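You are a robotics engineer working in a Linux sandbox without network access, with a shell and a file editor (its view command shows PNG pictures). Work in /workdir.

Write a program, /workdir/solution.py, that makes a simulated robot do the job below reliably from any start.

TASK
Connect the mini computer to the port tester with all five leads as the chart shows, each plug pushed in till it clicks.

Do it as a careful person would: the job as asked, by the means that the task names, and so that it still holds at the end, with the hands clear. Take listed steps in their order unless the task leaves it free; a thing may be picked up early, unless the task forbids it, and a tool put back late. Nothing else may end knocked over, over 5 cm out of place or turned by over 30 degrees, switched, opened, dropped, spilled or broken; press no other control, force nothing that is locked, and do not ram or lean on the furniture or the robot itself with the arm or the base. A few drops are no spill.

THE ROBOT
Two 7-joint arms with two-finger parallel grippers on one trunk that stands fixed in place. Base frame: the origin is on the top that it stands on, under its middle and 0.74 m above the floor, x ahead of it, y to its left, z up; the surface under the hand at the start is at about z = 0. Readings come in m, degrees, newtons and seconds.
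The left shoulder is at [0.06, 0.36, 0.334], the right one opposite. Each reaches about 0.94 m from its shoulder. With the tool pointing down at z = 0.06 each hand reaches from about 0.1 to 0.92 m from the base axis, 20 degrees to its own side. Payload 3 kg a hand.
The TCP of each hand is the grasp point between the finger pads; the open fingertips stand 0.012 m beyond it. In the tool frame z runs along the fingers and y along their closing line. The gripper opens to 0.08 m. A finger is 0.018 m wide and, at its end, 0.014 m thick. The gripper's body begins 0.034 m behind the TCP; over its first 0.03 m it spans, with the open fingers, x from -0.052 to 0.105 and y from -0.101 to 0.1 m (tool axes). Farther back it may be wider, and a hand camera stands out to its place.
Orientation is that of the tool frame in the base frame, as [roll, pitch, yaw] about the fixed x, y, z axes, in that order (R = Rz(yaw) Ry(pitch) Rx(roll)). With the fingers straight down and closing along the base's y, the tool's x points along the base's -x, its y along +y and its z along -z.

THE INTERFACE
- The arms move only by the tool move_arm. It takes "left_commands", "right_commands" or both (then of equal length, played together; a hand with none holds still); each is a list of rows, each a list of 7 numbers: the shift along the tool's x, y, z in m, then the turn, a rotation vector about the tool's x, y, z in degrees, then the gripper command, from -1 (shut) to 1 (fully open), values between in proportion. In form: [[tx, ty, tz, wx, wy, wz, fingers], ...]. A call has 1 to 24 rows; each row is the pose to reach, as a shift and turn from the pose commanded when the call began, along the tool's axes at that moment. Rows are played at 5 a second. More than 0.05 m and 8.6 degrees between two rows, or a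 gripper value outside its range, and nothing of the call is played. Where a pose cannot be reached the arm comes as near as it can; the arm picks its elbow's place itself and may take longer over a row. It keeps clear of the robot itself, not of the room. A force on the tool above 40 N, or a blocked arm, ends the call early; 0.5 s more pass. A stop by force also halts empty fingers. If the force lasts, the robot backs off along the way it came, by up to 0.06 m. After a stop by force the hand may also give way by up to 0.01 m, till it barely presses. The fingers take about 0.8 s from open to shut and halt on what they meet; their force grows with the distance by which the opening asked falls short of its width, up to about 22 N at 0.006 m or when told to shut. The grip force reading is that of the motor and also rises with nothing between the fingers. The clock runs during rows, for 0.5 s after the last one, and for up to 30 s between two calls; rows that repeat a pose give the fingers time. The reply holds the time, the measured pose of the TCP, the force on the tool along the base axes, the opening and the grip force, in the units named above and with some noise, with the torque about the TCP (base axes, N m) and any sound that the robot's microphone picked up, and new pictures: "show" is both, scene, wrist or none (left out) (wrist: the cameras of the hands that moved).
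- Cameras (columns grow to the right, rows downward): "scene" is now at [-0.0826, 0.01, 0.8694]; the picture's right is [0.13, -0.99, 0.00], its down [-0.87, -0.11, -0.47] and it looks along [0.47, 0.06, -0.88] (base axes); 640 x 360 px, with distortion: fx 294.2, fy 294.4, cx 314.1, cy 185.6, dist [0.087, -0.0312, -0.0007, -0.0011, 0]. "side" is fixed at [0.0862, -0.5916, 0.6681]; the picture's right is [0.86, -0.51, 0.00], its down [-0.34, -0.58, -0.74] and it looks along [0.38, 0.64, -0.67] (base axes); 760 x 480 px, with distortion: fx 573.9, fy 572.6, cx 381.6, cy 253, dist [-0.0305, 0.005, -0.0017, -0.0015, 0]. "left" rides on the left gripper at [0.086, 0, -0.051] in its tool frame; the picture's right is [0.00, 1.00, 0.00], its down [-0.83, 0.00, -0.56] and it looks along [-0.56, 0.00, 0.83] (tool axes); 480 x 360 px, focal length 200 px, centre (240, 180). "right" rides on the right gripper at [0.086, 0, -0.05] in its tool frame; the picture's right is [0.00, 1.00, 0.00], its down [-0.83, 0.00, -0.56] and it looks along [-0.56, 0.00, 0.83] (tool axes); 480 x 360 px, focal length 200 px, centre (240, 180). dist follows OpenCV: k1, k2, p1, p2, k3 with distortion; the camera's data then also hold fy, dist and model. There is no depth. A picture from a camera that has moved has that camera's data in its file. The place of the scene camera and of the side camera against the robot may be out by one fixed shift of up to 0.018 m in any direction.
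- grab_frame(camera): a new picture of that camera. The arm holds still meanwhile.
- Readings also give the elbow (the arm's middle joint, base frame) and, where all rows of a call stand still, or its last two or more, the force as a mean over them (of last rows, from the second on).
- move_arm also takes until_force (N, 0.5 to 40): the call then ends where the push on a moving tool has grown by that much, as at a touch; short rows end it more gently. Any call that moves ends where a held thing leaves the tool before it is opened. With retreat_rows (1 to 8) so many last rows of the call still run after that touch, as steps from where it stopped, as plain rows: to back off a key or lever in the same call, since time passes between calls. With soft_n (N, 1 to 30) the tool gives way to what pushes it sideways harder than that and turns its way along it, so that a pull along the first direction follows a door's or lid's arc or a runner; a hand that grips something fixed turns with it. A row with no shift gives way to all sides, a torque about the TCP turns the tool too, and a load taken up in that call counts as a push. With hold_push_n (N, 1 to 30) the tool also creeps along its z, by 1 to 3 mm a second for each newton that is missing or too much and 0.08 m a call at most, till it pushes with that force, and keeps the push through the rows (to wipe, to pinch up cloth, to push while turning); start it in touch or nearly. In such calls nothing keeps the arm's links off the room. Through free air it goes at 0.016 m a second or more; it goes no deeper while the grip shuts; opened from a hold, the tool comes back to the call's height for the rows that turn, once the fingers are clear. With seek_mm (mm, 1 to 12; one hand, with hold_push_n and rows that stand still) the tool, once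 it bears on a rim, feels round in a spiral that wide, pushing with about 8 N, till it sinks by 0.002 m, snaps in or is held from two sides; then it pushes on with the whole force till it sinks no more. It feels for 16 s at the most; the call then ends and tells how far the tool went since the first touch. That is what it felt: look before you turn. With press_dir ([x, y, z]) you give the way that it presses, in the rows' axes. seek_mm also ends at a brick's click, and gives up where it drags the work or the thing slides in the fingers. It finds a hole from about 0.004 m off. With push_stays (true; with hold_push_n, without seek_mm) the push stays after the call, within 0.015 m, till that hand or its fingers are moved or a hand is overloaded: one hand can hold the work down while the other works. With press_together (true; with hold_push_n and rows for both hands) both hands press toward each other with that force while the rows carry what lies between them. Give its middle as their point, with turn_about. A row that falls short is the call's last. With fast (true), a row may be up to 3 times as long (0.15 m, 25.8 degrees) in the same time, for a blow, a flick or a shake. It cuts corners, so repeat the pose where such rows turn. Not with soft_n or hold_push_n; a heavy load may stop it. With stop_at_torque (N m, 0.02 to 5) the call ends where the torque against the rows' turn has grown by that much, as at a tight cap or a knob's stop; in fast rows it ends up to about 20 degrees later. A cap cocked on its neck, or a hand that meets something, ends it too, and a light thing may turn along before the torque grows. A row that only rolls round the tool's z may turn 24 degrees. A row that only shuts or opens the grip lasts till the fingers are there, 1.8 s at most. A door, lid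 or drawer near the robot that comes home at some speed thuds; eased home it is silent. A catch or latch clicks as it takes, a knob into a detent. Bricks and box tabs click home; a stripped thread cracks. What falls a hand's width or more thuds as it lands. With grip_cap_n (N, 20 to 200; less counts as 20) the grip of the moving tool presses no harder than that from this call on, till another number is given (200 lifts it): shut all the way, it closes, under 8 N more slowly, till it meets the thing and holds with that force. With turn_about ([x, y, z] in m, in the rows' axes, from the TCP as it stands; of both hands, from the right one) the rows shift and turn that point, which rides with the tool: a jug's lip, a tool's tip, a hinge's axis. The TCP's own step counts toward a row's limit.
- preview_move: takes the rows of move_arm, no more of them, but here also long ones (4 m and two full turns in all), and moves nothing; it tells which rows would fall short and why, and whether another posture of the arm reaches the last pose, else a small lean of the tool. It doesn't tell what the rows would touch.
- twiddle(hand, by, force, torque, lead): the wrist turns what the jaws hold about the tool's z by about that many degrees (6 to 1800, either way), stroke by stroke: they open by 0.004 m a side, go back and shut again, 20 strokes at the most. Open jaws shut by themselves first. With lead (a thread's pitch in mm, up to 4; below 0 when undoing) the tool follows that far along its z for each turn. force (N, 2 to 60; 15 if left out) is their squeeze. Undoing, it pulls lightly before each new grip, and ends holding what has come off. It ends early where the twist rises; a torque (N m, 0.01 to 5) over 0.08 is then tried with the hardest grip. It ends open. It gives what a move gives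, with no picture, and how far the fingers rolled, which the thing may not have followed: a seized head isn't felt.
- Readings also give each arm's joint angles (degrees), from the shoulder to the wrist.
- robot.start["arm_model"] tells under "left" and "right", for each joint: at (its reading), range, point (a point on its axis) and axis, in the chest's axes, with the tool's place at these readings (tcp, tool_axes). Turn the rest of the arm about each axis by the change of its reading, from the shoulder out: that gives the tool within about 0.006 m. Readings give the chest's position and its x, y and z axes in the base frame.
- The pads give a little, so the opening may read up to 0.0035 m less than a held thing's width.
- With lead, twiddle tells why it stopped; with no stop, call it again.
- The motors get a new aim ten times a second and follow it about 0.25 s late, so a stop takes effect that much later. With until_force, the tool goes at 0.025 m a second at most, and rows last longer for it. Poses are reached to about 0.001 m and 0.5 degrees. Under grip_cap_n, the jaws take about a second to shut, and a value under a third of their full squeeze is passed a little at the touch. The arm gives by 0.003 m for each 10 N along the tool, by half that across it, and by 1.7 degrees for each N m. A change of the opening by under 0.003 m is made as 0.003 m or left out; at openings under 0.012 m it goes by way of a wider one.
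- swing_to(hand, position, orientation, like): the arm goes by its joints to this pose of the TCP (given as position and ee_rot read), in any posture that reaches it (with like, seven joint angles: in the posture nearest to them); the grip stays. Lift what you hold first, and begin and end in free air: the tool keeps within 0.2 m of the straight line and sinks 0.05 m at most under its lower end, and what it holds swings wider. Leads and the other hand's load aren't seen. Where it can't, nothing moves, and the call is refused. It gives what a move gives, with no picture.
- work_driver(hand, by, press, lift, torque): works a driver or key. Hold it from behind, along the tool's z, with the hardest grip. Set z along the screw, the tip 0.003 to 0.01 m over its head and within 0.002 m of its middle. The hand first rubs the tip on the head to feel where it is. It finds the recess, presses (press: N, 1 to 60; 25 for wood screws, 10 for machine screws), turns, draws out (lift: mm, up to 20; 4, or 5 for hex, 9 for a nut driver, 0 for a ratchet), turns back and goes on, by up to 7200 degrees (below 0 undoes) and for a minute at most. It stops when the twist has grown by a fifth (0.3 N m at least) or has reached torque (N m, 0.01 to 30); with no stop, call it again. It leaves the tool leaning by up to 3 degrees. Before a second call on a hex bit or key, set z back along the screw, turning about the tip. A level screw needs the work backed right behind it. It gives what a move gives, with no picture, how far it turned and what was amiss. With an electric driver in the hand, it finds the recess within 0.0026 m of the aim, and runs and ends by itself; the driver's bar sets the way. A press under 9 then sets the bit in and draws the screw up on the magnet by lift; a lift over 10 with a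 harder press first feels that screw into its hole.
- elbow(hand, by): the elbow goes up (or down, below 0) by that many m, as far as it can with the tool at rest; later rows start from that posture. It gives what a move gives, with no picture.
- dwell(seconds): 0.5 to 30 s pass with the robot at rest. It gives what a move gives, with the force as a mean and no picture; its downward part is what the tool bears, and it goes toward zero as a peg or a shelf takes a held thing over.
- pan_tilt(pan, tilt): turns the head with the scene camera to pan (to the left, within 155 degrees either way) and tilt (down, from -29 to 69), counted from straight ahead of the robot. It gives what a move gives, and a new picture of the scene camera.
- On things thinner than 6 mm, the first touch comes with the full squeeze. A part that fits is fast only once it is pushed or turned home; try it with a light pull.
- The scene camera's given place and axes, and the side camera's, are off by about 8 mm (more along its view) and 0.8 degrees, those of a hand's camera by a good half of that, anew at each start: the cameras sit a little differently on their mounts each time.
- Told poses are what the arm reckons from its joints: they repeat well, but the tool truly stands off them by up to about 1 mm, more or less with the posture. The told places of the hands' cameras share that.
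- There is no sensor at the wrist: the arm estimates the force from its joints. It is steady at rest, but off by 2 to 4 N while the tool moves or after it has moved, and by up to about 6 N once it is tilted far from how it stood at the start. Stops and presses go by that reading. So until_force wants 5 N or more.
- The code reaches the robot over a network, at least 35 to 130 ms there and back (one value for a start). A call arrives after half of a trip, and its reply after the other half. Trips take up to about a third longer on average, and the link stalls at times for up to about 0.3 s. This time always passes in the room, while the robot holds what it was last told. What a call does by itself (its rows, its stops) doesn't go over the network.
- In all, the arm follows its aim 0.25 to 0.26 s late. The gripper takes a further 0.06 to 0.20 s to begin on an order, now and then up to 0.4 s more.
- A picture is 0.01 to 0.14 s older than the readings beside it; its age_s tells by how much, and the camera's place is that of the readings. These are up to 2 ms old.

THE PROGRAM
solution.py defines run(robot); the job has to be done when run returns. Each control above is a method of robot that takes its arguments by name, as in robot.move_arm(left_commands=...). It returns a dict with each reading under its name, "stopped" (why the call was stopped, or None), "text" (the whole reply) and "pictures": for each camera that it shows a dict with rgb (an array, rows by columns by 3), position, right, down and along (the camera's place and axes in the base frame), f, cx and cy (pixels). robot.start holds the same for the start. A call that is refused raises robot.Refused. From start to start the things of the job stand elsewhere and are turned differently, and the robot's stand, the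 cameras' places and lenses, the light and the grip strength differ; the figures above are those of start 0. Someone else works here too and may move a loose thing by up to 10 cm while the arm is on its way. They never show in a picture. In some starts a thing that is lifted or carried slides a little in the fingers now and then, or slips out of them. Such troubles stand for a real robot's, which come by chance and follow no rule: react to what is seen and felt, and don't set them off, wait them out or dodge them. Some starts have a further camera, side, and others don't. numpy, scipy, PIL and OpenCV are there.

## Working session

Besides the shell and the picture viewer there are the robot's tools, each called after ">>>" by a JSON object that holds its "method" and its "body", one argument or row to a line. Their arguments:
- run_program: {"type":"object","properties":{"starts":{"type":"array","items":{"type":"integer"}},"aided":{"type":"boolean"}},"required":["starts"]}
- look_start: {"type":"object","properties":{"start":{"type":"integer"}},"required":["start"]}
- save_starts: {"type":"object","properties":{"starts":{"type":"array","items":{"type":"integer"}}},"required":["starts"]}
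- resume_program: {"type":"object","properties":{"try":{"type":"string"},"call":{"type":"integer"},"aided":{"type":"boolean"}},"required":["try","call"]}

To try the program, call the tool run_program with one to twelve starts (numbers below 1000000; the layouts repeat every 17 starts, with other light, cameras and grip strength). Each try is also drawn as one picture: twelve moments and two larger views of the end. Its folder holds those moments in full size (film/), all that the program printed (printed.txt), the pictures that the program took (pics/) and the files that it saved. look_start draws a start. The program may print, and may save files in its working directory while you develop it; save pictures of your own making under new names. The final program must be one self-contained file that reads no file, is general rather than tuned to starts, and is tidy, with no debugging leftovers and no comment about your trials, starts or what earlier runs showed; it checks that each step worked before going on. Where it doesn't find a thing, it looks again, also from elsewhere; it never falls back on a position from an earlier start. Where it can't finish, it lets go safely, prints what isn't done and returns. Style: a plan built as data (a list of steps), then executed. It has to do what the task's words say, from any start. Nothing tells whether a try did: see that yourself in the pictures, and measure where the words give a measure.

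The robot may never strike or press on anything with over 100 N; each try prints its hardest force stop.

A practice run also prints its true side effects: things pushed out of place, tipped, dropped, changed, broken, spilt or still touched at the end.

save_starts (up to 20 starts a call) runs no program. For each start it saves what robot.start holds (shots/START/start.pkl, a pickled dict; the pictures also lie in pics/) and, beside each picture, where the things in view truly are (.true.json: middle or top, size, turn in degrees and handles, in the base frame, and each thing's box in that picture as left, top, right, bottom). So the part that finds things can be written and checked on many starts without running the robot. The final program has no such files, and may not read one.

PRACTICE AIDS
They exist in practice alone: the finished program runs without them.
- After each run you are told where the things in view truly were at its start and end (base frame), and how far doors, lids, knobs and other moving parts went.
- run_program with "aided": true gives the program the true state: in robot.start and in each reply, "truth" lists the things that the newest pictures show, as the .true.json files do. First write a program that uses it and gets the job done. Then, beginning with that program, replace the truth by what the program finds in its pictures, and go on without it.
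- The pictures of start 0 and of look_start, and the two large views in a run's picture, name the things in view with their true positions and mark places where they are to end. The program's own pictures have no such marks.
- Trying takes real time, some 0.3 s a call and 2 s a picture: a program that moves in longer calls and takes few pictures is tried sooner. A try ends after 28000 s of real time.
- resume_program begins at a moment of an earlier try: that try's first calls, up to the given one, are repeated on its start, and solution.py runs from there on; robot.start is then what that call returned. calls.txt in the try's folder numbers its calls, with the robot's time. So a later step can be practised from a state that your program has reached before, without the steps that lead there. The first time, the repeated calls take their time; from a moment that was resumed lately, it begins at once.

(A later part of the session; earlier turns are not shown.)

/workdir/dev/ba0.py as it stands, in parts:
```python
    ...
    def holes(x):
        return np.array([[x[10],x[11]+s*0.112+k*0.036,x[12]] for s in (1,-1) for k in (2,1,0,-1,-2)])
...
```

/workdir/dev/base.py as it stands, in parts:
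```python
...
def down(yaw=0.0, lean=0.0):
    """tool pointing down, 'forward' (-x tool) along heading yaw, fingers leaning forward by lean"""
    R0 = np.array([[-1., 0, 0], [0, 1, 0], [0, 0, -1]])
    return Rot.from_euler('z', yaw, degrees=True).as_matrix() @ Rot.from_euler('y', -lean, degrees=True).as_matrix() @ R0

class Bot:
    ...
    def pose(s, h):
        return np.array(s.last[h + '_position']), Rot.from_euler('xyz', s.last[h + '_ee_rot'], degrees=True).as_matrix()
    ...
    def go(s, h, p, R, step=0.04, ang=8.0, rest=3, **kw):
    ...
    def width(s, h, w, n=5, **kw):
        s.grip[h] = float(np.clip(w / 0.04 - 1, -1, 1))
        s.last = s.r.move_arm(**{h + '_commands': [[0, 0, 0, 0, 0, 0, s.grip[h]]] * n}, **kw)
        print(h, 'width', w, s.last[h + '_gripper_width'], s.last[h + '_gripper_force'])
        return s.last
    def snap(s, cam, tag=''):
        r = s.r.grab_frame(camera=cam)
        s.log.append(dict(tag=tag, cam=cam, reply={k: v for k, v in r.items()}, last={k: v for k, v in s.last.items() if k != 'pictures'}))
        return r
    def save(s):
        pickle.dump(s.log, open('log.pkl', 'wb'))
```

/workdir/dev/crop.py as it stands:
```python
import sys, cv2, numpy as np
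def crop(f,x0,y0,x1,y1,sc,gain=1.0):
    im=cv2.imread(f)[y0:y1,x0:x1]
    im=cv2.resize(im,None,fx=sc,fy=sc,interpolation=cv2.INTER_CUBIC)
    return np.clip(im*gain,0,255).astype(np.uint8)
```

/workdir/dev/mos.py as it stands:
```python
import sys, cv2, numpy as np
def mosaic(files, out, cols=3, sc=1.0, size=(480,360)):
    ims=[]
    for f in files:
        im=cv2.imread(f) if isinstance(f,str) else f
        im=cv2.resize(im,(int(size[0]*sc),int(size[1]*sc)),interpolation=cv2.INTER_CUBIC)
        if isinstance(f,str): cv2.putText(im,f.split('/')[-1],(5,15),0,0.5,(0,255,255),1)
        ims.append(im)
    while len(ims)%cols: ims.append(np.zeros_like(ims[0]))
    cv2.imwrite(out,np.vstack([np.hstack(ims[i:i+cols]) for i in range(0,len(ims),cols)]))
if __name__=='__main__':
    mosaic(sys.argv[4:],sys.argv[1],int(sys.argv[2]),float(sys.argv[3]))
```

```bash
cd /workdir; cat dev/base.py > solution.py; cat >> solution.py <<'EOF'

SOCK = {'right': (0.4372, 0.0506, 0.0301), 'left': (0.4357, 0.0483, 0.0294)}
ORDER = {1: ['black', 'blue', 'white', 'red', 'green'], -1: ['white', 'black', 'green', 'blue', 'red']}
WID = dict(black=0.011, blue=0.015, white=0.02, red=0.016, green=0.01)
def truth(b, col, side):
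    r = b.snap('scene')
    ps = [t for t in r['truth'] if t['name'] == col + ' plug']
    for t in r['truth']:
        if 'plug' in t['name']: print('   ', t['name'], t['centre'], t['yaw'], t['tilt'], t['foot_top_z'])
    return max(ps, key=lambda t: side * t['centre'][1])
def say(b, h):
    print('   ', h, np.round(b.pose(h)[0] * 1000, 1), b.last[h + '_ee_rot'], b.last[h + '_contact_force'], b.last[h + '_gripper_width'], b.last[h + '_gripper_force'], b.last['stopped'], {k: v for k, v in b.last.items() if not k.startswith(('left', 'right', 'chest', 'head', 'text', 'truth', 'pict', 'stopped'))})
def do(b, h, col, side, lean=20):
    t = truth(b, col, side)
    hd = (t['yaw'] + 90 + 180) % 360 - 180
    u = np.array([np.cos(np.radians(hd)), np.sin(np.radians(hd)), 0])
    p = np.array(t['centre']) - u * 0.008; zc = p[2]
    p[2] = 0.0155
    R = down(hd, lean)
    b.grip[h] = (WID[col] + 0.016) / 0.04 - 1
    b.go(h, p + [0, 0, 0.08], R); b.snap(h, 'pre')
    b.go(h, p + [0, 0, 0.02], R); b.snap(h, 'pre')
    b.go(h, p, R, step=0.005, until_force=6); b.snap(h, 'pre')
    b.width(h, 0); b.snap(h, 'grip'); say(b, h)
    dz = b.pose(h)[0][2] - zc
    b.go(h, p + [0, 0, 0.06], R, step=0.02); b.snap(h, 'lift'); say(b, h)
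    fx, cy, sz = SOCK[h]
    y = cy + side * 0.112 + (2 - ORDER[side].index(col)) * 0.036
    R = down(0, lean)
    b.go(h, [fx - 0.06, y, 0.075], R, step=0.02, ang=5); b.snap(h, 'carry')
    b.go(h, [fx - 0.034, y, sz + dz], R, step=0.01); b.snap(h, 'front'); b.snap('side'); say(b, h)
    b.go(h, [fx - 0.014, y, sz + dz], R, step=0.001, until_force=6, rest=0); b.snap(h, 'touch'); say(b, h)
    d = (R.T @ [1, 0, 0]).tolist()
    b.last = b.r.move_arm(**{h + '_commands': [[0, 0, 0, 0, 0, 0, -1]] * 5}, hold_push_n=22, seek_mm=4, press_dir=d)
    print(b.last['text']); say(b, h); b.snap(h, 'in')
    b.go(h, b.pose(h)[0] - [0.003, 0, 0], R, step=0.001, until_force=6); say(b, h)
    b.width(h, WID[col] + 0.006); b.snap(h, 'open')
    b.go(h, b.pose(h)[0] + [-0.01, 0, 0.05], R, step=0.01); b.snap(h, 'after')
    b.go(h, [0.33, 0.42 * (1 if h == 'left' else -1), 0.25], down())
def run(robot):
    b = Bot(robot)
    try:
        b.go('left', [0.35, 0.42, 0.25], down())
        b.go('right', [0.35, -0.3, 0.25], down())
        do(b, 'right', 'red', -1)
        do(b, 'right', 'green', -1)
        do(b, 'left', 'white', 1)
        truth(b, 'red', 1)
    finally:
        b.save()
EOF
```

```text
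(no output)
```

>>> {"method": "run_program", "body": {
  "starts": [0],
  "aided": true
}}

```text
start 0: the program did not end by itself; ended at 21010 s after 27976 calls; force stops 0; side effects: none; picture: runs/004_start0/film.png
truly, at the start (base frame, m): black lead middle [0.362, 0.062, 0.004]; black plug middle [0.394, 0.296, 0.007], turned 14.0 degrees; black plug middle [0.334, -0.181, 0.006], turned -177.0 degrees; blue lead middle [0.265, 0.176, 0.003]; blue plug middle [0.322, 0.432, 0.007], turned -13.0 degrees; blue plug middle [0.207, -0.078, 0.007], turned 169.0 degrees; white lead middle [0.347, 0.109, 0.004]; white plug middle [0.337, 0.365, 0.006], turned 6.0 degrees; white plug middle [0.407, -0.141, 0.007], turned -160.0 degrees; red lead middle [0.369, -0.009, 0.005]; red plug middle [0.401, 0.218, 0.009], turned -57.0 degrees; red plug middle [0.382, -0.259, 0.005], turned 176.0 degrees; green lead middle [0.255, -0.02, 0.002]; green plug middle [0.204, 0.236, 0.005], turned 10.0 degrees; green plug middle [0.303, -0.277, 0.005], turned -169.0 degrees; wiring chart middle [0.663, -0.004, 0.158], turned -90.0 degrees
truly, at the end (base frame, m): black lead middle [0.366, 0.062, 0.003]; black plug middle [0.394, 0.299, 0.006], turned 15.0 degrees; black plug middle [0.334, -0.181, 0.006], turned -177.0 degrees; blue lead middle [0.265, 0.176, 0.003]; blue plug middle [0.322, 0.432, 0.007], turned -13.0 degrees; blue plug middle [0.207, -0.078, 0.007], turned 169.0 degrees; white lead middle [0.349, 0.107, 0.003]; white plug middle [0.337, 0.365, 0.006], turned 6.0 degrees; white plug middle [0.408, -0.144, 0.006], turned -158.0 degrees; red lead middle [0.347, 0.019, 0.011]; red plug middle [0.401, 0.224, 0.008], turned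 -48.0 degrees; red plug middle [0.427, -0.135, 0.03], turned -89.0 degrees; green lead middle [0.255, -0.02, 0.002]; green plug middle [0.204, 0.236, 0.005], turned 10.0 degrees; green plug middle [0.303, -0.277, 0.005], turned -169.0 degrees; mini computer middle [0.491, 0.162, 0.028], turned -90.0 degrees
]
left_contact_force: [-0.4, -1.0, -0.1]
left_mean force: [-0.37, -1.04, -0.11]
left_moment: [0.18, -0.09, -0.02]
left_gripper_width: 0.08
left_gripper_force: 0.1
left_joint angles: [-6.6, -41.5, -5.7, 168.9, -4.8, 52.5, -8.1]
left_elbow: [-0.0879, 0.3508, 0.625]
right_position: [0.4198, -0.1344, 0.0413]
right_ee_rot: [-179.9, 18.5, -179.6]
right_contact_force: [-1.8, -1.3, 0.2]
right_mean force: [-9.77, -1.33, 1.37]
right_moment: [0.07, -0.03, 0.13]
right_gripper_width: 0.0152
right_gripper_force: 22.6
right_joint angles: [-109.1, -25.7, 144.9, 156.7, -11.7, -12.8, 51.8]
right_elbow: [0.17, -0.189, 0.5901]
right joints allow a turn about the tool's z of: [100.0, -330.0]
the right tool went since the first touch: [0.0079, -0.001, 0.0004]
chest position: [-0.0001, 0.0, 0.3339]
chest axes: [[1.0, 0.0, 0.0], [0.0, 1.0, 0.0], [0.0, 0.0, 1.0]]
head pan, tilt: [7.4, 61.8]
heard: snap
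stopped in row 5 (right hand): it sank and bears again, or is held from two sides; the commanded pose is now the measured one
    right [ 419.8 -134.4   41.3] [-179.9, 18.5, -179.6] [-1.8, -1.3, 0.2] 0.0152 22.6 stopped in row 5 (right hand): it sank and bears again, or is held from two sides; the commanded pose is now the measured one {'clock': 31.2, 'the right tool went since the first touch': [0.0079, -0.001, 0.0004], 'heard': 'snap'}
right go [ 0.4168 -0.1344  0.0413] err [ 2.7  0.1 -0.4] 0.42 None [5.1, 0.0, 0.2] 33.2
    right [ 419.5 -134.3   40.9] [179.8, 19.7, 179.7] [5.1, 0.0, 0.2] 0.0152 21.5 None {'clock': 33.2}
right width 0.022 0.0222 0.0
right go [ 0.4095 -0.1343  0.0908] err [-2.7 -0.1  0.5] 0.14 None [-0.5, 0.3, 1.2] 37.8
right go [ 0.33 -0.42  0.25] err [0.7 0.3 0.9] 0.44 None [-1.0, -1.4, 1.5] 41.2
    black plug [0.394, 0.299, 0.006] 15.0 86 [-0.001, 0.013]
    black plug [0.334, -0.181, 0.006] -177.0 90 [0.0, 0.011]
    blue plug [0.322, 0.432, 0.007] -13.0 90 [0.0, 0.013]
    blue plug [0.207, -0.078, 0.007] 169.0 90 [0.0, 0.013]
    white plug [0.337, 0.365, 0.006] 6.0 90 [0.0, 0.011]
    white plug [0.408, -0.144, 0.006] -158.0 90 [0.0, 0.011]
    red plug [0.401, 0.224, 0.008] -48.0 90 [0.0, 0.016]
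    red plug [0.427, -0.135, 0.03] -89.0 90 [0.025, 0.035]
    green plug [0.204, 0.236, 0.005] 10.0 90 [0.0, 0.01]
    green plug [0.303, -0.277, 0.005] -169.0 90 [0.0, 0.01]
right go [ 0.3015 -0.2691  0.0955] err [  22.9 -114.8  118.3] 61.86 None [0.0, -0.1, 0.3] 44.1
right go [ 0.3015 -0.2691  0.0355] err [  22.7 -115.   178.4] 61.96 None [0.0, -0.1, 0.3] 44.9
```

```bash
cd /workdir; sed -n 1,60p runs/004_start0/printed.txt | cut -c1-330; ls runs/004_start0 runs/004_start0/pics | head -70 | tr '\n' ' '; sed -n 25,50p runs/004_start0/calls.txt
```

```text
left go [0.35 0.42 0.25] err [-0.3  0.2 -0.1] 0.1 None [-0.9, -1.5, -1.0] 2.4
right go [ 0.35 -0.3   0.25] err [-0.3  0.3 -0.2] 0.0 None [1.3, 0.0, 2.3] 4.9
    black plug [0.394, 0.296, 0.007] 14.0 83 [-0.001, 0.014]
    black plug [0.334, -0.181, 0.006] -177.0 90 [0.0, 0.011]
    blue plug [0.322, 0.432, 0.007] -13.0 90 [0.0, 0.013]
    blue plug [0.207, -0.078, 0.007] 169.0 90 [0.0, 0.013]
    white plug [0.337, 0.365, 0.006] 6.0 90 [0.0, 0.011]
    white plug [0.407, -0.141, 0.007] -160.0 88 [0.0, 0.015]
    red plug [0.401, 0.218, 0.009] -57.0 90 [0.0, 0.017]
    red plug [0.382, -0.259, 0.005] 176.0 90 [0.0, 0.009]
    green plug [0.204, 0.236, 0.005] 10.0 90 [0.0, 0.01]
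    green plug [0.303, -0.277, 0.005] -169.0 90 [0.0, 0.01]
right go [ 0.3826 -0.251   0.0955] err [ 0.6 -0.2  0.5] 0.25 None [-0.1, -2.8, 2.7] 8.8
right go [ 0.3826 -0.251   0.0355] err [-0.3  0.  -0.7] 0.3 None [0.7, -1.0, 0.9] 10.4
right go [ 0.3826 -0.251   0.0155] err [0.1 0.1 0. ] 0.43 None [-0.8, -0.7, 0.2] 12.4
right width 0 0.0152 22.1
    right [ 382.7 -250.9   15.5] [-179.8, 20.1, 85.7] [-0.7, -0.8, 0.2] 0.0152 22.1 None {'clock': 14.3}
right go [ 0.3826 -0.251   0.0755] err [-0.6 -0.3  0. ] 0.25 None [-1.7, -1.8, 1.4] 16.3
    right [ 382.  -251.3   75.5] [-179.8, 19.9, 86.2] [-1.7, -1.8, 1.4] 0.0152 21.9 None {'clock': 16.3}
right go [ 0.3772 -0.1334  0.075 ] err [ 0.6 -0.4  0.2] 0.31 None [-0.3, -3.8, 0.2] 21.3
right go [ 0.4032 -0.1334  0.0406] err [0.4 0.9 0.5] 0.35 None [-1.2, -1.9, 0.8] 23.5
    right [ 403.6 -132.5   41.1] [-179.7, 20.2, -179.9] [-1.2, -1.9, 0.8] 0.0152 21.6 None {'clock': 23.5}
right go [ 0.4232 -0.1334  0.0406] err [-11.9  -0.2   0.1] 0.15 stopped in row 12 (right hand): the force on the tool changed by as much as was asked; the commanded pose now lies on the row's line, as far along as the tool got [-1.6, -3.6, 0.7] 26.6
    right [ 411.3 -133.6   40.7] [179.9, 20.1, 179.9] [-1.6, -3.6, 0.7] 0.0152 22.2 stopped in row 12 (right hand): the force on the tool changed by as much as was asked; the commanded pose now lies on the row's line, as far along as the tool got {'clock': 26.6}
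clock: 31.2
left_position: [0.35, 0.4197, 0.25]
left_ee_rot: [180.0, 0.1, 179.9]
left_contact_force: [-0.4, -1.0, -0.1]
left_mean force: [-0.37, -1.04, -0.11]
left_moment: [0.18, -0.09, -0.02]
left_gripper_width: 0.08
left_gripper_force: 0.1
left_joint angles: [-6.6, -41.5, -5.7, 168.9, -4.8, 52.5, -8.1]
left_elbow: [-0.0879, 0.3508, 0.625]
right_position: [0.4198, -0.1344, 0.0413]
right_ee_rot: [-179.9, 18.5, -179.6]
right_contact_force: [-1.8, -1.3, 0.2]
right_mean force: [-9.77, -1.33, 1.37]
right_moment: [0.07, -0.03, 0.13]
right_gripper_width: 0.0152
right_gripper_force: 22.6
right_joint angles: [-109.1, -25.7, 144.9, 156.7, -11.7, -12.8, 51.8]
right_elbow: [0.17, -0.189, 0.5901]
right joints allow a turn about the tool's z of: [100.0, -330.0]
the right tool went since the first touch: [0.0079, -0.001, 0.0004]
chest position: [-0.0001, 0.0, 0.3339]
chest axes: [[1.0, 0.0, 0.0], [0.0, 1.0, 0.0], [0.0, 0.0, 1.0]]
head pan, tilt: [7.4, 61.8]
heard: snap
stopped in row 5 (right hand): it sank and bears again, or is held from two sides; the commanded pose is now the measured one
    right [ 419.8 -134.4   41.3] [-179.9, 18.5, -179.6] [-1.8, -1.3, 0.2] 0.0152 22.6 stopped in row 5 (right hand): it sank and bears again, or is held from two sides; the commanded pose is now the measured one {'clock': 31.2, 'the right tool went since the first touch': [0.0079, -0.001, 0.0004], 'heard': 'snap'}
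right go [ 0.4168 -0.1344  0.0413] err [ 2.7  0.1 -0.4] 0.42 None [5.1, 0.0, 0.2] 33.2
    right [ 419.5 -134.3   40.9] [179.8, 19.7, 179.7] [5.1, 0.0, 0.2] 0.0152 21.5 None {'clock': 33.2}
right width 0.022 0.0222 0.0
right go [ 0.4095 -0.1343  0.0908] err [-2.7 -0.1  0.5] 0.14 None [-0.5, 0.3, 1.2] 37.8
right go [ 0.33 -0.42  0.25] err [0.7 0.3 0.9] 0.44 None [-1.0, -1.4, 1.5] 41.2
    black plug [0.394, 0.299, 0.006] 15.0 86 [-0.001, 0.013]
    black plug [0.334, -0.181, 0.006] -177.0 90 [0.0, 0.011]
    blue plug [0.322, 0.432, 0.007] -13.0 90 [0.0, 0.013]
    blue plug [0.207, -0.078, 0.007] 169.0 90 [0.0, 0.013]
runs/004_start0: calls.txt film film.png pics printed.txt solution.py  runs/004_start0/pics: 000_left.json 000_left.png 000_right.json 000_right.png 000_scene.json 000_scene.png 000_side.json 000_side.png 003_scene.json 003_scene.png 005_right.json 005_right.png 008_right.json 008_right.png 010_right.json 010_right.png 012_right.json 012_right.png 015_right.json 015_right.png 017_right.json 017_right.png 020_right.json 020_right.png 021_side.json 021_side.png 024_right.json 024_right.png 026_right.json 026_right.png 030_right.json 030_right.png 032_right.json 032_right.png 035_scene.json 035_scene.png 037_right.json 037_right.png 039_right.json 039_right.png 25 35.5 s grab_frame
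26 37.8 s move_arm
27 37.9 s grab_frame
28 41.2 s move_arm
29 41.2 s grab_frame
30 44.1 s move_arm
31 44.1 s grab_frame
32 44.9 s move_arm
33 45.0 s grab_frame
34 45.7 s move_arm
35 46.5 s move_arm
36 47.2 s move_arm
37 48.0 s move_arm
38 48.7 s move_arm
39 49.5 s move_arm
40 50.2 s move_arm
41 51.0 s move_arm
42 51.8 s move_arm
43 52.5 s move_arm
44 53.3 s move_arm
45 54.0 s move_arm
46 54.8 s move_arm
47 55.5 s move_arm
48 56.3 s move_arm
49 57.0 s move_arm
50 57.8 s move_arm
```

View /workdir/runs/004_start0/film.png

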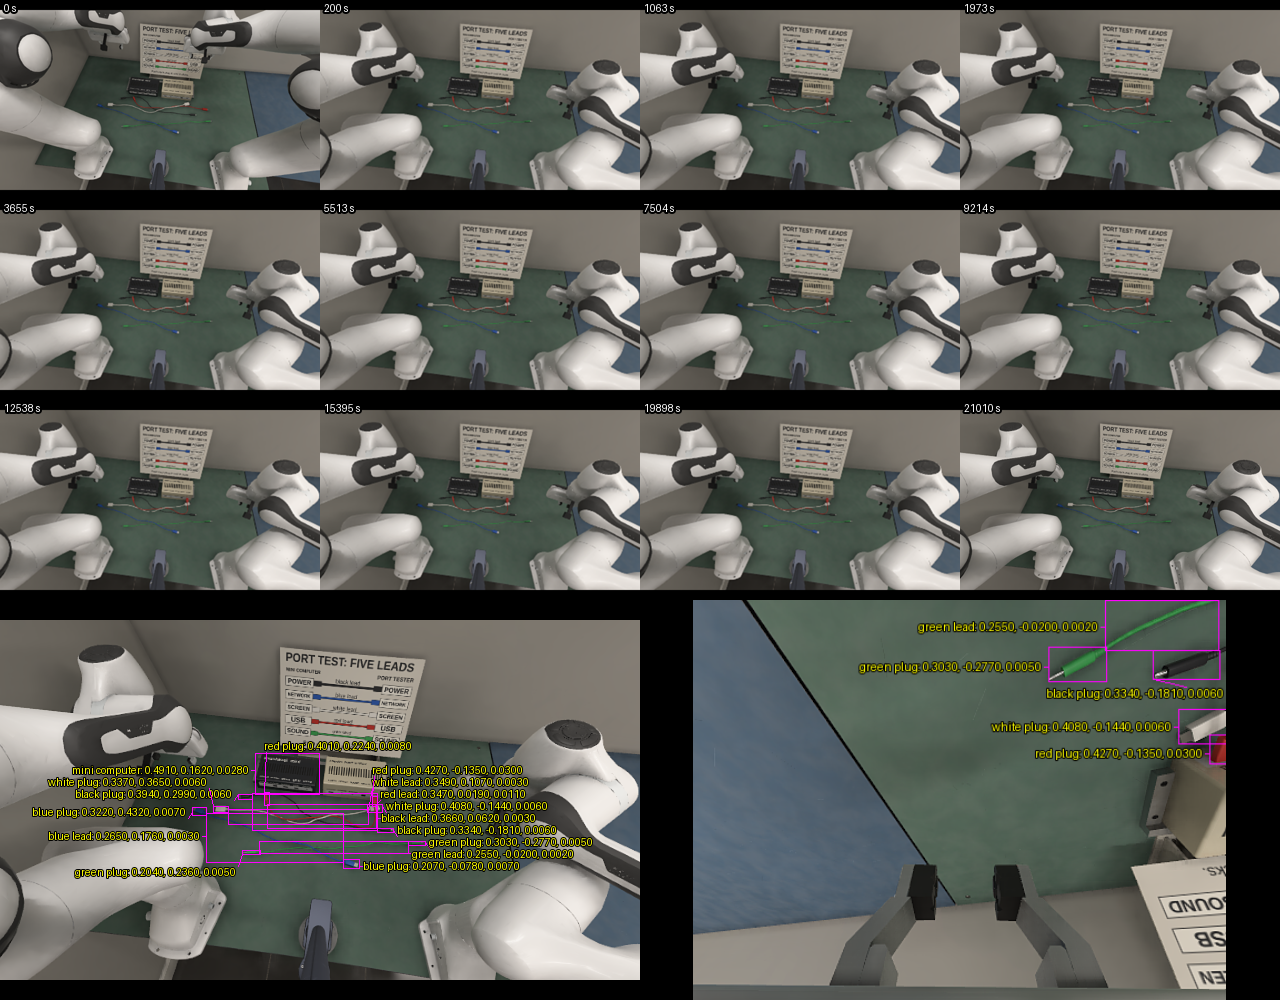

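```bash
cd /workdir; tail -5 runs/004_start0/printed.txt | cut -c1-300; d=runs/004_start0/pics; python3 dev/mos.py v/a.png 4 1 $d/005_right.png $d/008_right.png $d/010_right.png $d/012_right.png $d/015_right.png $d/017_right.png $d/020_right.png $d/021_side.png $d/024_right.png $d/026_right.png $d/030_right.png $d/032_right.png; du -sh runs/*; python3 -c "
import sys; sys.path.insert(0,'dev')
from crop import *
d='runs/004_start0/pics/'
o=[crop(d+n+'_right.png',170,180,310,330,4,1.5) for n in ('010','012','015','020','026','030')]
cv2.imwrite('v/b.png',np.vstack([np.hstack(o[:3]),np.hstack(o[3:])]))
"
```

```text
    red plug [0.427, -0.135, 0.03] -89.0 90 [0.025, 0.035]
    green plug [0.204, 0.236, 0.005] 10.0 90 [0.0, 0.01]
    green plug [0.303, -0.277, 0.005] -169.0 90 [0.0, 0.01]
right go [ 0.3015 -0.2691  0.0955] err [  22.9 -114.8  118.3] 61.86 None [0.0, -0.1, 0.3] 44.1
right go [ 0.3015 -0.2691  0.0355] err [  22.7 -115.   178.4] 61.96 None [0.0, -0.1, 0.3] 44.9
19M	runs/002_start0
26M	runs/003_start0
9.2M	runs/004_start0
```

View /workdir/v/a.png

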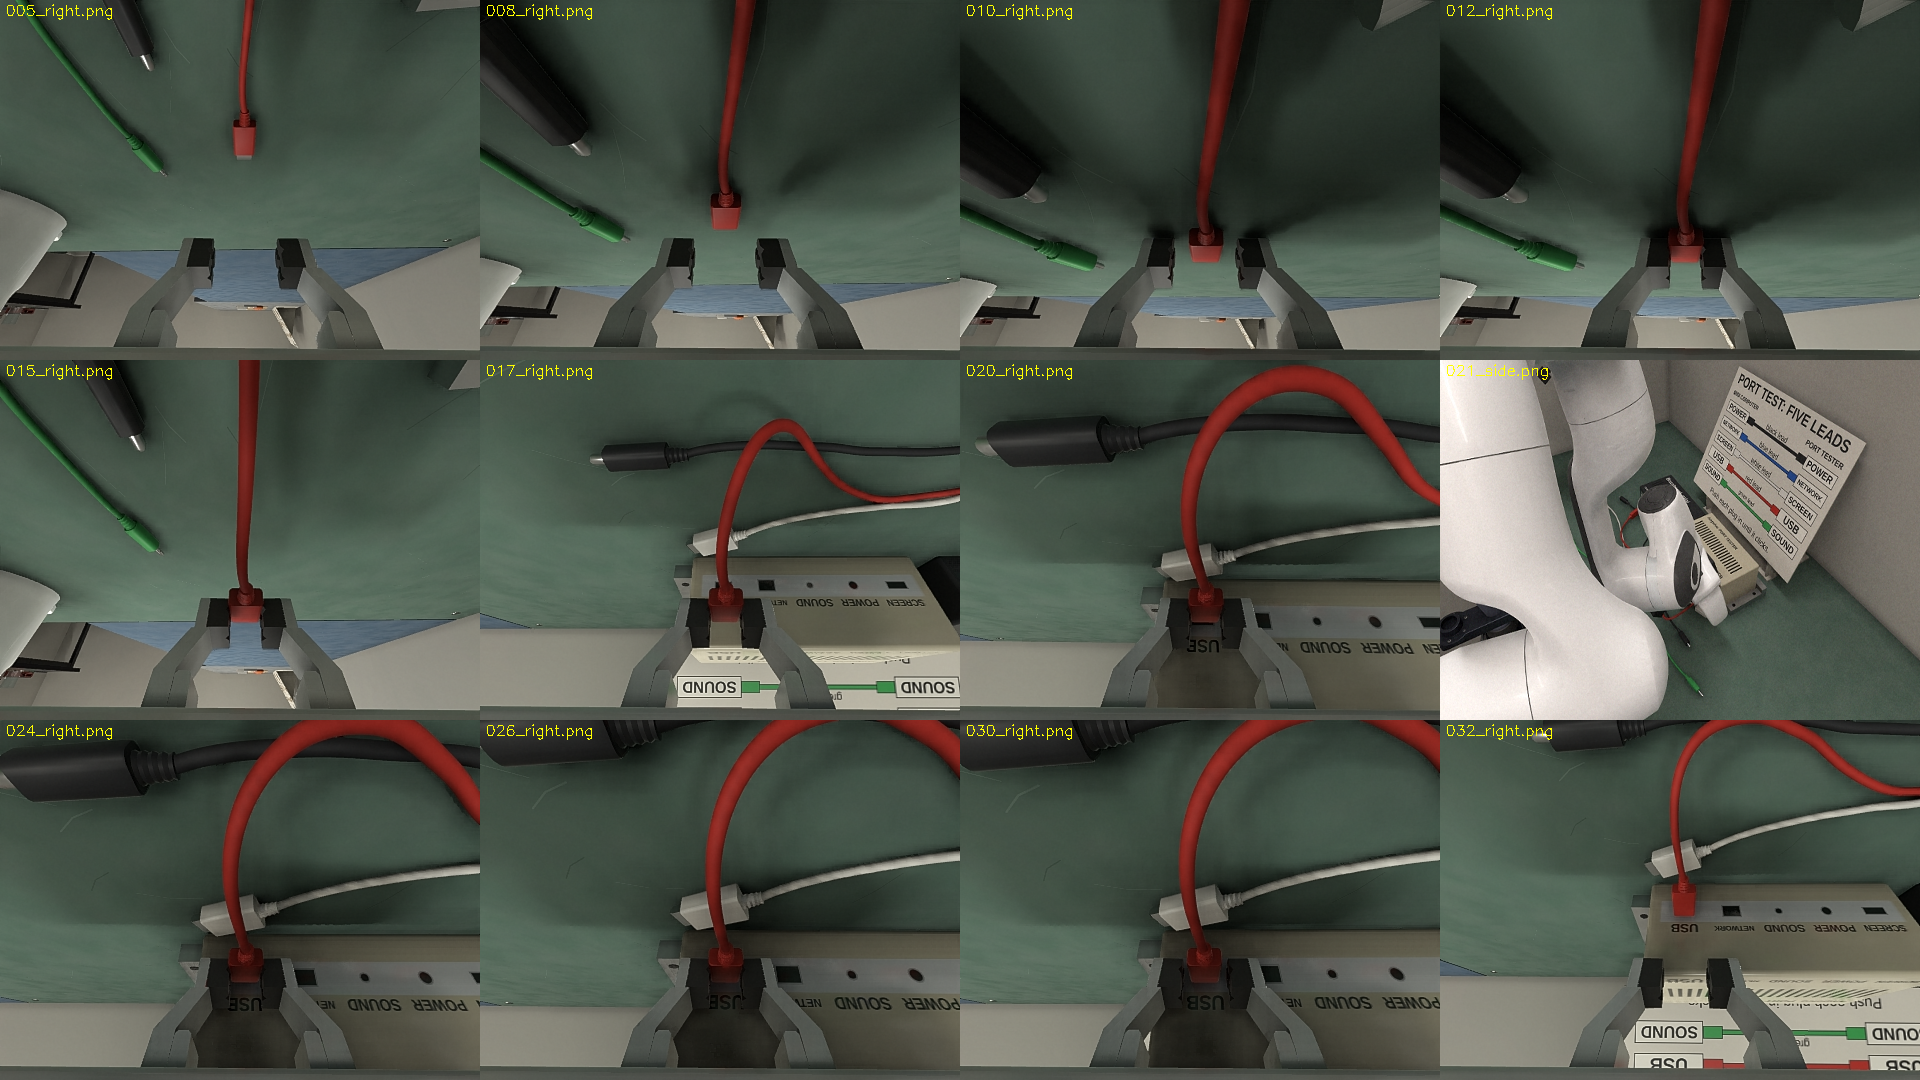

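View /workdir/v/b.png

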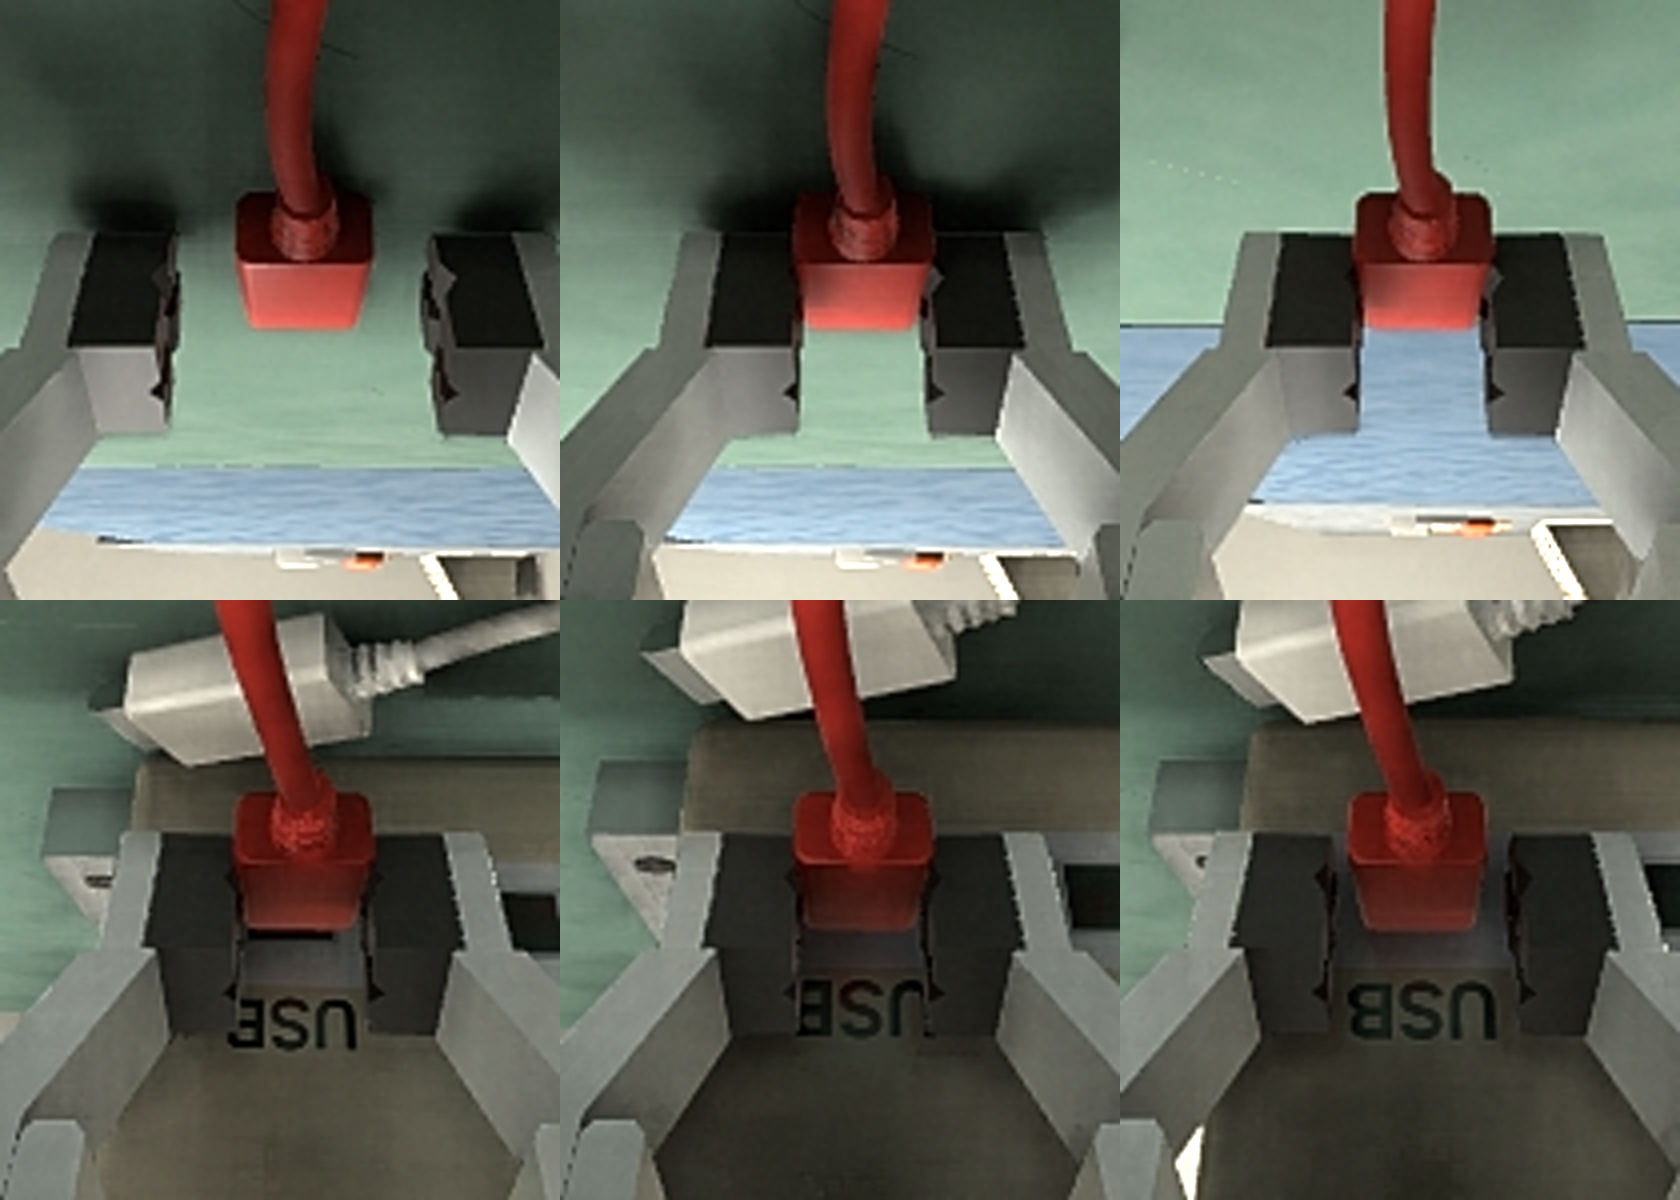

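```bash
cd /workdir; mkdir -p src; cat > src/a_head.py <<'EOF'
"""Connect the mini computer to the port tester with the five leads.

Each hand camera is first calibrated on the ten sockets.  The mat is then surveyed from
above, a short plan (a list of steps) is made for the plug that lies best, and the plan is
executed with a check after every step.  This repeats until all ten plugs have clicked in.
"""
from dataclasses import dataclass, field

import cv2
import numpy as np
from scipy import ndimage
from scipy.optimize import least_squares
from scipy.spatial.transform import Rotation

# ---------------------------------------------------------------- the things of the job

HANDS = ("left", "right")
SIDE = {"left": 1, "right": -1}
OTHER = {"left": "right", "right": "left"}

CHART = {"black": "POWER", "blue": "NETWORK", "white": "SCREEN", "red": "USB", "green": "SOUND"}
HOLE_SIZE = {"POWER": (0.0066, None), "NETWORK": (0.0132, 0.0094), "SCREEN": (0.0152, 0.0059),
             "USB": (0.0135, 0.0059), "SOUND": (0.0046, None)}

# The panel frame: origin on the mat between the two front faces, x into the boxes, y to the left.
BOXES = {"computer": dict(y=0.112, height=0.056, ports=("POWER", "NETWORK", "SCREEN", "USB", "SOUND")),
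         "tester": dict(y=-0.112, height=0.078, ports=("SCREEN", "POWER", "SOUND", "NETWORK", "USB"))}
BOX_WIDTH, BOX_DEPTH = 0.2, 0.11
SOCKET_PITCH, SOCKET_HEIGHT = 0.036, 0.030
SOCKETS = {(name, port): np.array([0.0, box["y"] + (2 - i) * SOCKET_PITCH, SOCKET_HEIGHT])
           for name, box in BOXES.items() for i, port in enumerate(box["ports"])}

UP = np.array([0.0, 0.0, 1.0])


class Setback(Exception):
    """A step did not work; the hand lets go and the work is planned anew."""


# ---------------------------------------------------------------- geometry

def turn(axis, degrees):
    return Rotation.from_euler(axis, degrees, degrees=True).as_matrix()


def angle_between(a, b):
    return np.degrees(Rotation.from_matrix(a.T @ b).magnitude())


def wrap(degrees):
    return (degrees + 180.0) % 360.0 - 180.0


def towards(heading):
    return np.array([np.cos(np.radians(heading)), np.sin(np.radians(heading)), 0.0])


def tool_down(heading=0.0, lean=0.0, roll=0.0):
    """Tool axes with the fingers down and the camera facing `heading`; `lean` tips the fingers that way."""
    return turn("z", heading) @ turn("x", roll) @ turn("y", -lean) @ np.diag([-1.0, 1.0, -1.0])


@dataclass
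class Pose:
    p: np.ndarray
    R: np.ndarray

    def __post_init__(self):
        self.p = np.array(self.p, float)

    def __matmul__(self, other):
        return Pose(self.p + self.R @ other.p, self.R @ other.R)

    def inverse(self):
        return Pose(-self.R.T @ self.p, self.R.T)

    def apply(self, points):
        return np.asarray(points) @ self.R.T + self.p

    def local(self, points):
        return (np.asarray(points) - self.p) @ self.R

    def shifted(self, by):
        return Pose(self.p + by, self.R)

    def nudged(self, x):
        """This pose moved by a small shift x[:3] and turn x[3:6] in its own axes."""
        return self @ Pose(x[:3], Rotation.from_rotvec(x[3:6]).as_matrix())

    @property
    def heading(self):
        return np.degrees(np.arctan2(self.R[1, 0], self.R[0, 0]))


@dataclass
class View:
    """A picture of a hand camera with the camera's pose (x right, y down, z along the view)."""
    rgb: np.ndarray
    pose: Pose
    f: float
    centre: np.ndarray

    @classmethod
    def of(cls, picture):
        u, _, vt = np.linalg.svd(np.stack([picture["right"], picture["down"], picture["along"]], 1))
        return cls(np.asarray(picture["rgb"], np.float32), Pose(picture["position"], u @ vt),
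                   picture["f"], np.array([picture["cx"], picture["cy"]]) - 0.5)

    def remounted(self, mount):
        return View(self.rgb, self.pose.nudged(mount), self.f, self.centre)

    def project(self, points):
        q = self.pose.local(points)
        return self.f * q[..., :2] / np.maximum(q[..., 2:], 1e-4) + self.centre

    def on_level(self, pixels, z):
        """Where the rays through these pixels meet the height z."""
        q = (np.asarray(pixels, float) - self.centre) / self.f
        rays = np.concatenate([q, np.ones_like(q[..., :1])], -1) @ self.pose.R.T
        return self.pose.p + rays * ((z - self.pose.p[2]) / np.minimum(rays[..., 2:], -1e-4))

    def inside(self, pixels, border=2):
        h, w = self.rgb.shape[:2]
        u, v = pixels[..., 0], pixels[..., 1]
        return (u > border) & (u < w - 1 - border) & (v > border) & (v < h - 1 - border)


def sample(image, pixels):
    """The image's values at a two-dimensional array of pixel positions."""
    return cv2.remap(image, np.clip(pixels, -9, 9999).astype(np.float32), None, cv2.INTER_LINEAR,
                     borderMode=cv2.BORDER_REPLICATE)


def face_grid(ys, zs):
    y, z = np.meshgrid(ys, zs)
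    return np.stack([np.zeros_like(y), y, z], -1)

EOF
cat > src/b_panel.py <<'EOF'

# ---------------------------------------------------------------- finding the boxes and their sockets

def hole_shape(port, y, z):
    width, height = HOLE_SIZE[port]
    if height is None:
        return np.hypot(y, z) < width / 2
    return (abs(y) < width / 2) & (abs(z) < height / 2)


def face_pattern(points):
    """The brightness to expect on the front faces: dark case, beige case, pale strips, black holes."""
    y, z = points[..., 1], points[..., 2]
    pattern = np.full(y.shape, 0.3, np.float32)
    for name, box in BOXES.items():
        pattern[abs(y - box["y"]) < BOX_WIDTH / 2] = 0.1 if name == "computer" else 0.65
        pattern[(abs(y - box["y"]) < 0.09) & (abs(z - SOCKET_HEIGHT) < 0.0095)] = 0.8
    for (_, port), place in SOCKETS.items():
        pattern[hole_shape(port, y - place[1], z - place[2])] = 0.1
    return pattern


def search_panel(view):
    """The panel frame that best explains a view of both front faces, and how well (up to 1)."""
    cell = 0.002
    half = BOXES["computer"]["y"] + BOX_WIDTH / 2
    fine = face_pattern(face_grid(np.arange(-half, half, cell / 4), np.arange(0.004, 0.048, cell / 4)))
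    pattern = cv2.resize(cv2.GaussianBlur(fine, (0, 0), 3), None, fx=0.25, fy=0.25, interpolation=cv2.INTER_AREA)
    grey = np.sqrt(view.rgb.mean(2))
    ys, zs = np.arange(-0.5, 0.5, cell), np.arange(-0.01, 0.062, cell)
    grid = face_grid(ys, zs)

    def match(x, heading):
        frame = Pose([x, view.pose.p[1], 0.0], turn("z", heading))
        face = sample(grey, view.project(frame.apply(grid)))
        _, score, _, (col, row) = cv2.minMaxLoc(cv2.matchTemplate(face, pattern, cv2.TM_CCOEFF_NORMED))
        offset = [0.0, ys[col] + half - 0.375 * cell, zs[row] - 0.004 - 0.375 * cell]
        return score, x, heading, Pose(frame.apply(offset), frame.R)

    first = lambda found: found[0]
    start = view.pose.p[0]
    _, x, heading, _ = max((match(x, a) for x in np.arange(start + 0.08, start + 0.42, 0.008)
                            for a in range(-20, 21, 2)), key=first)
    score, _, _, frame = max((match(x + dx, heading + da) for dx in np.arange(-0.008, 0.0081, 0.002)
                              for da in np.arange(-1.5, 1.6, 0.5)), key=first)
    return frame, score


def find_hole(view, grey, panel, socket, reach):
    """The pixel of an empty socket's middle if it is seen within `reach` of where it should be."""
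    cell = 0.0003
    place = SOCKETS[socket]
    ys, zs = np.arange(-44, 45) * cell, np.arange(-26, 27) * cell
    pad = int(reach / cell)
    grid = face_grid(np.arange(-44 - pad, 45 + pad) * cell, np.arange(-26 - pad, 27 + pad) * cell)
    pixels = view.project(panel.apply(place + grid))
    if not view.inside(pixels[pad:-pad, pad:-pad]).all():
        return None
    pixel_size = view.pose.local(panel.apply(place))[2] / view.f
    shape = hole_shape(socket[1], *np.meshgrid(ys, zs)).astype(np.float32)
    pattern = -cv2.GaussianBlur(shape, (0, 0), 0.9 * pixel_size / cell)
    scores = cv2.matchTemplate(sample(grey, pixels), pattern, cv2.TM_CCOEFF_NORMED)
    _, score, _, (col, row) = cv2.minMaxLoc(scores)
    if score < 0.8 or not (0 < col < 2 * pad and 0 < row < 2 * pad):
        return None
    peak = lambda a, b, c: 0.5 * (a - c) / min(a - 2 * b + c, -1e-9)
    dy = (col - pad + peak(*scores[row, col - 1:col + 2])) * cell
    dz = (row - pad + peak(*scores[row - 1:row + 2, col])) * cell
    return view.project(panel.apply(place + [0.0, dy, dz]))


def find_holes(view, panel, reach, sockets=SOCKETS):
    grey = view.rgb.mean(2)
    found = {socket: find_hole(view, grey, panel, socket, reach) for socket in sockets}
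    return {socket: pixel for socket, pixel in found.items() if pixel is not None}


def calibrate(sightings, panel, mount):
    """Fit the camera's place on its mount and the panel frame to (view, holes) pairs from one hand."""
    def frame(x):
        return Pose(x[6:9], turn("z", np.degrees(x[9])))

    def misfit(x):
        panel_now = frame(x)
        errors = [(view.remounted(x[:6]).project(panel_now.apply([SOCKETS[s] for s in holes]))
                   - list(holes.values())).ravel() for view, holes in sightings if holes]
        return np.concatenate(errors + [0.3 * x[:6] / [0.005, 0.005, 0.009, 0.01, 0.01, 0.01], [0.3 * x[8] / 0.001]])

    fit = least_squares(misfit, np.r_[mount, panel.p, np.radians(panel.heading)], loss="soft_l1", f_scale=0.4,
                        x_scale=0.001)
    return frame(fit.x), fit.x[:6], np.median(abs(fit.fun))

EOF
cat > dev/lib.py <<'EOF'
import glob, json, pickle, sys, os
exec(''.join(open(f).read() for f in sorted(glob.glob('/workdir/src/*.py'))))
def load(base):
    if base.endswith('.png'): base=base[:-4]
    c=json.load(open(base+'.json')); c['rgb']=cv2.imread(base+'.png')[:,:,::-1].copy()
    return View.of(c)
def show(path,ims,cols=3,gain=1.0):
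    ims=[np.clip(np.asarray(i,np.float32)*gain,0,255).astype(np.uint8) for i in ims]
    ims=[np.dstack([i]*3) if i.ndim==2 else i for i in ims]
    h=max(i.shape[0] for i in ims); w=max(i.shape[1] for i in ims)
    ims=[cv2.copyMakeBorder(i,0,h-i.shape[0],0,w-i.shape[1],0) for i in ims]
    while len(ims)%cols: ims.append(np.zeros_like(ims[0]))
    cv2.imwrite(path,np.vstack([np.hstack(ims[i:i+cols]) for i in range(0,len(ims),cols)])[:,:,::-1])
np.set_printoptions(precision=2,suppress=True,linewidth=160)
EOF
cat > dev/t1.py <<'EOF'
exec(open('/workdir/dev/lib.py').read())
import time
for n in ('033_left','003_right'):
    v=load('runs/002_start0/pics/'+n); t=time.time()
    f,s=search_panel(v); print(n,f.p*1000,f.heading,s,time.time()-t, len(find_holes(v,f,0.006)))
L=pickle.load(open('runs/003_start0/log.pkl','rb'))
for h in HANDS:
    vs=[View.of(l['reply']['pictures'][h]) for l in L if l['tag']=='cal' and l['cam']==h]
    panel=Pose([0.436,0.05,0],np.eye(3)); mount=np.zeros(6)
    for reach in (0.012,0.004):
        S=[(v,find_holes(v.remounted(mount),panel,reach)) for v in vs]
        panel,mount,e=calibrate(S,panel,mount)
        print(h,[len(s[1]) for s in S],panel.p*1000,panel.heading,mount[:3]*1000,np.degrees(mount[3:]),e)
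EOF
python3 dev/t1.py
python3 - <<'EOF'
import pickle,numpy as np
# wall / mat edge estimates are taken from the scene pictures later
s=pickle.load(open('/workdir/shots/0/start.pkl','rb'))
print(s['arm_model']['left']['range'])
EOF
```

```text
033_left [426.65  46.15  11.25] 0.5 0.863180935382843 1.5691895484924316 9
003_right [436.5   55.85  -2.75] 0.0 0.8434213995933533 1.5543828010559082 9
left [5, 6, 7, 6, 6, 5, 5, 5, 6] [435.68  48.3   -0.42] -0.00900798636512055 [-0.96 -0.13 12.37] [-0.28  0.38  0.19] 0.14757304900561508
left [4, 5, 7, 5, 8, 4, 5, 5, 6] [435.67  48.3   -0.77] -0.014935898810961815 [-1.03 -0.43 12.56] [-0.29  0.4   0.19] 0.13580830693422286
right [5, 6, 6, 6, 8, 5, 6, 5, 6] [437.18  50.63  -0.07] 0.021246405872672396 [-2.42  1.46 -3.92] [-0.2  -0.42 -0.08] 0.10701128440334173
right [5, 6, 6, 6, 9, 5, 6, 6, 6] [437.17  50.66  -0.05] 0.02389189001826162 [-2.35  1.46 -3.95] [-0.21 -0.43 -0.07] 0.10752999923359274
[[-164.0, 164.0], [-99.0, 99.0], [-164.0, 164.0], [6.0, 174.0], [-164.0, 164.0], [-33.0, 179.0], [-209.0, 119.0]]
```

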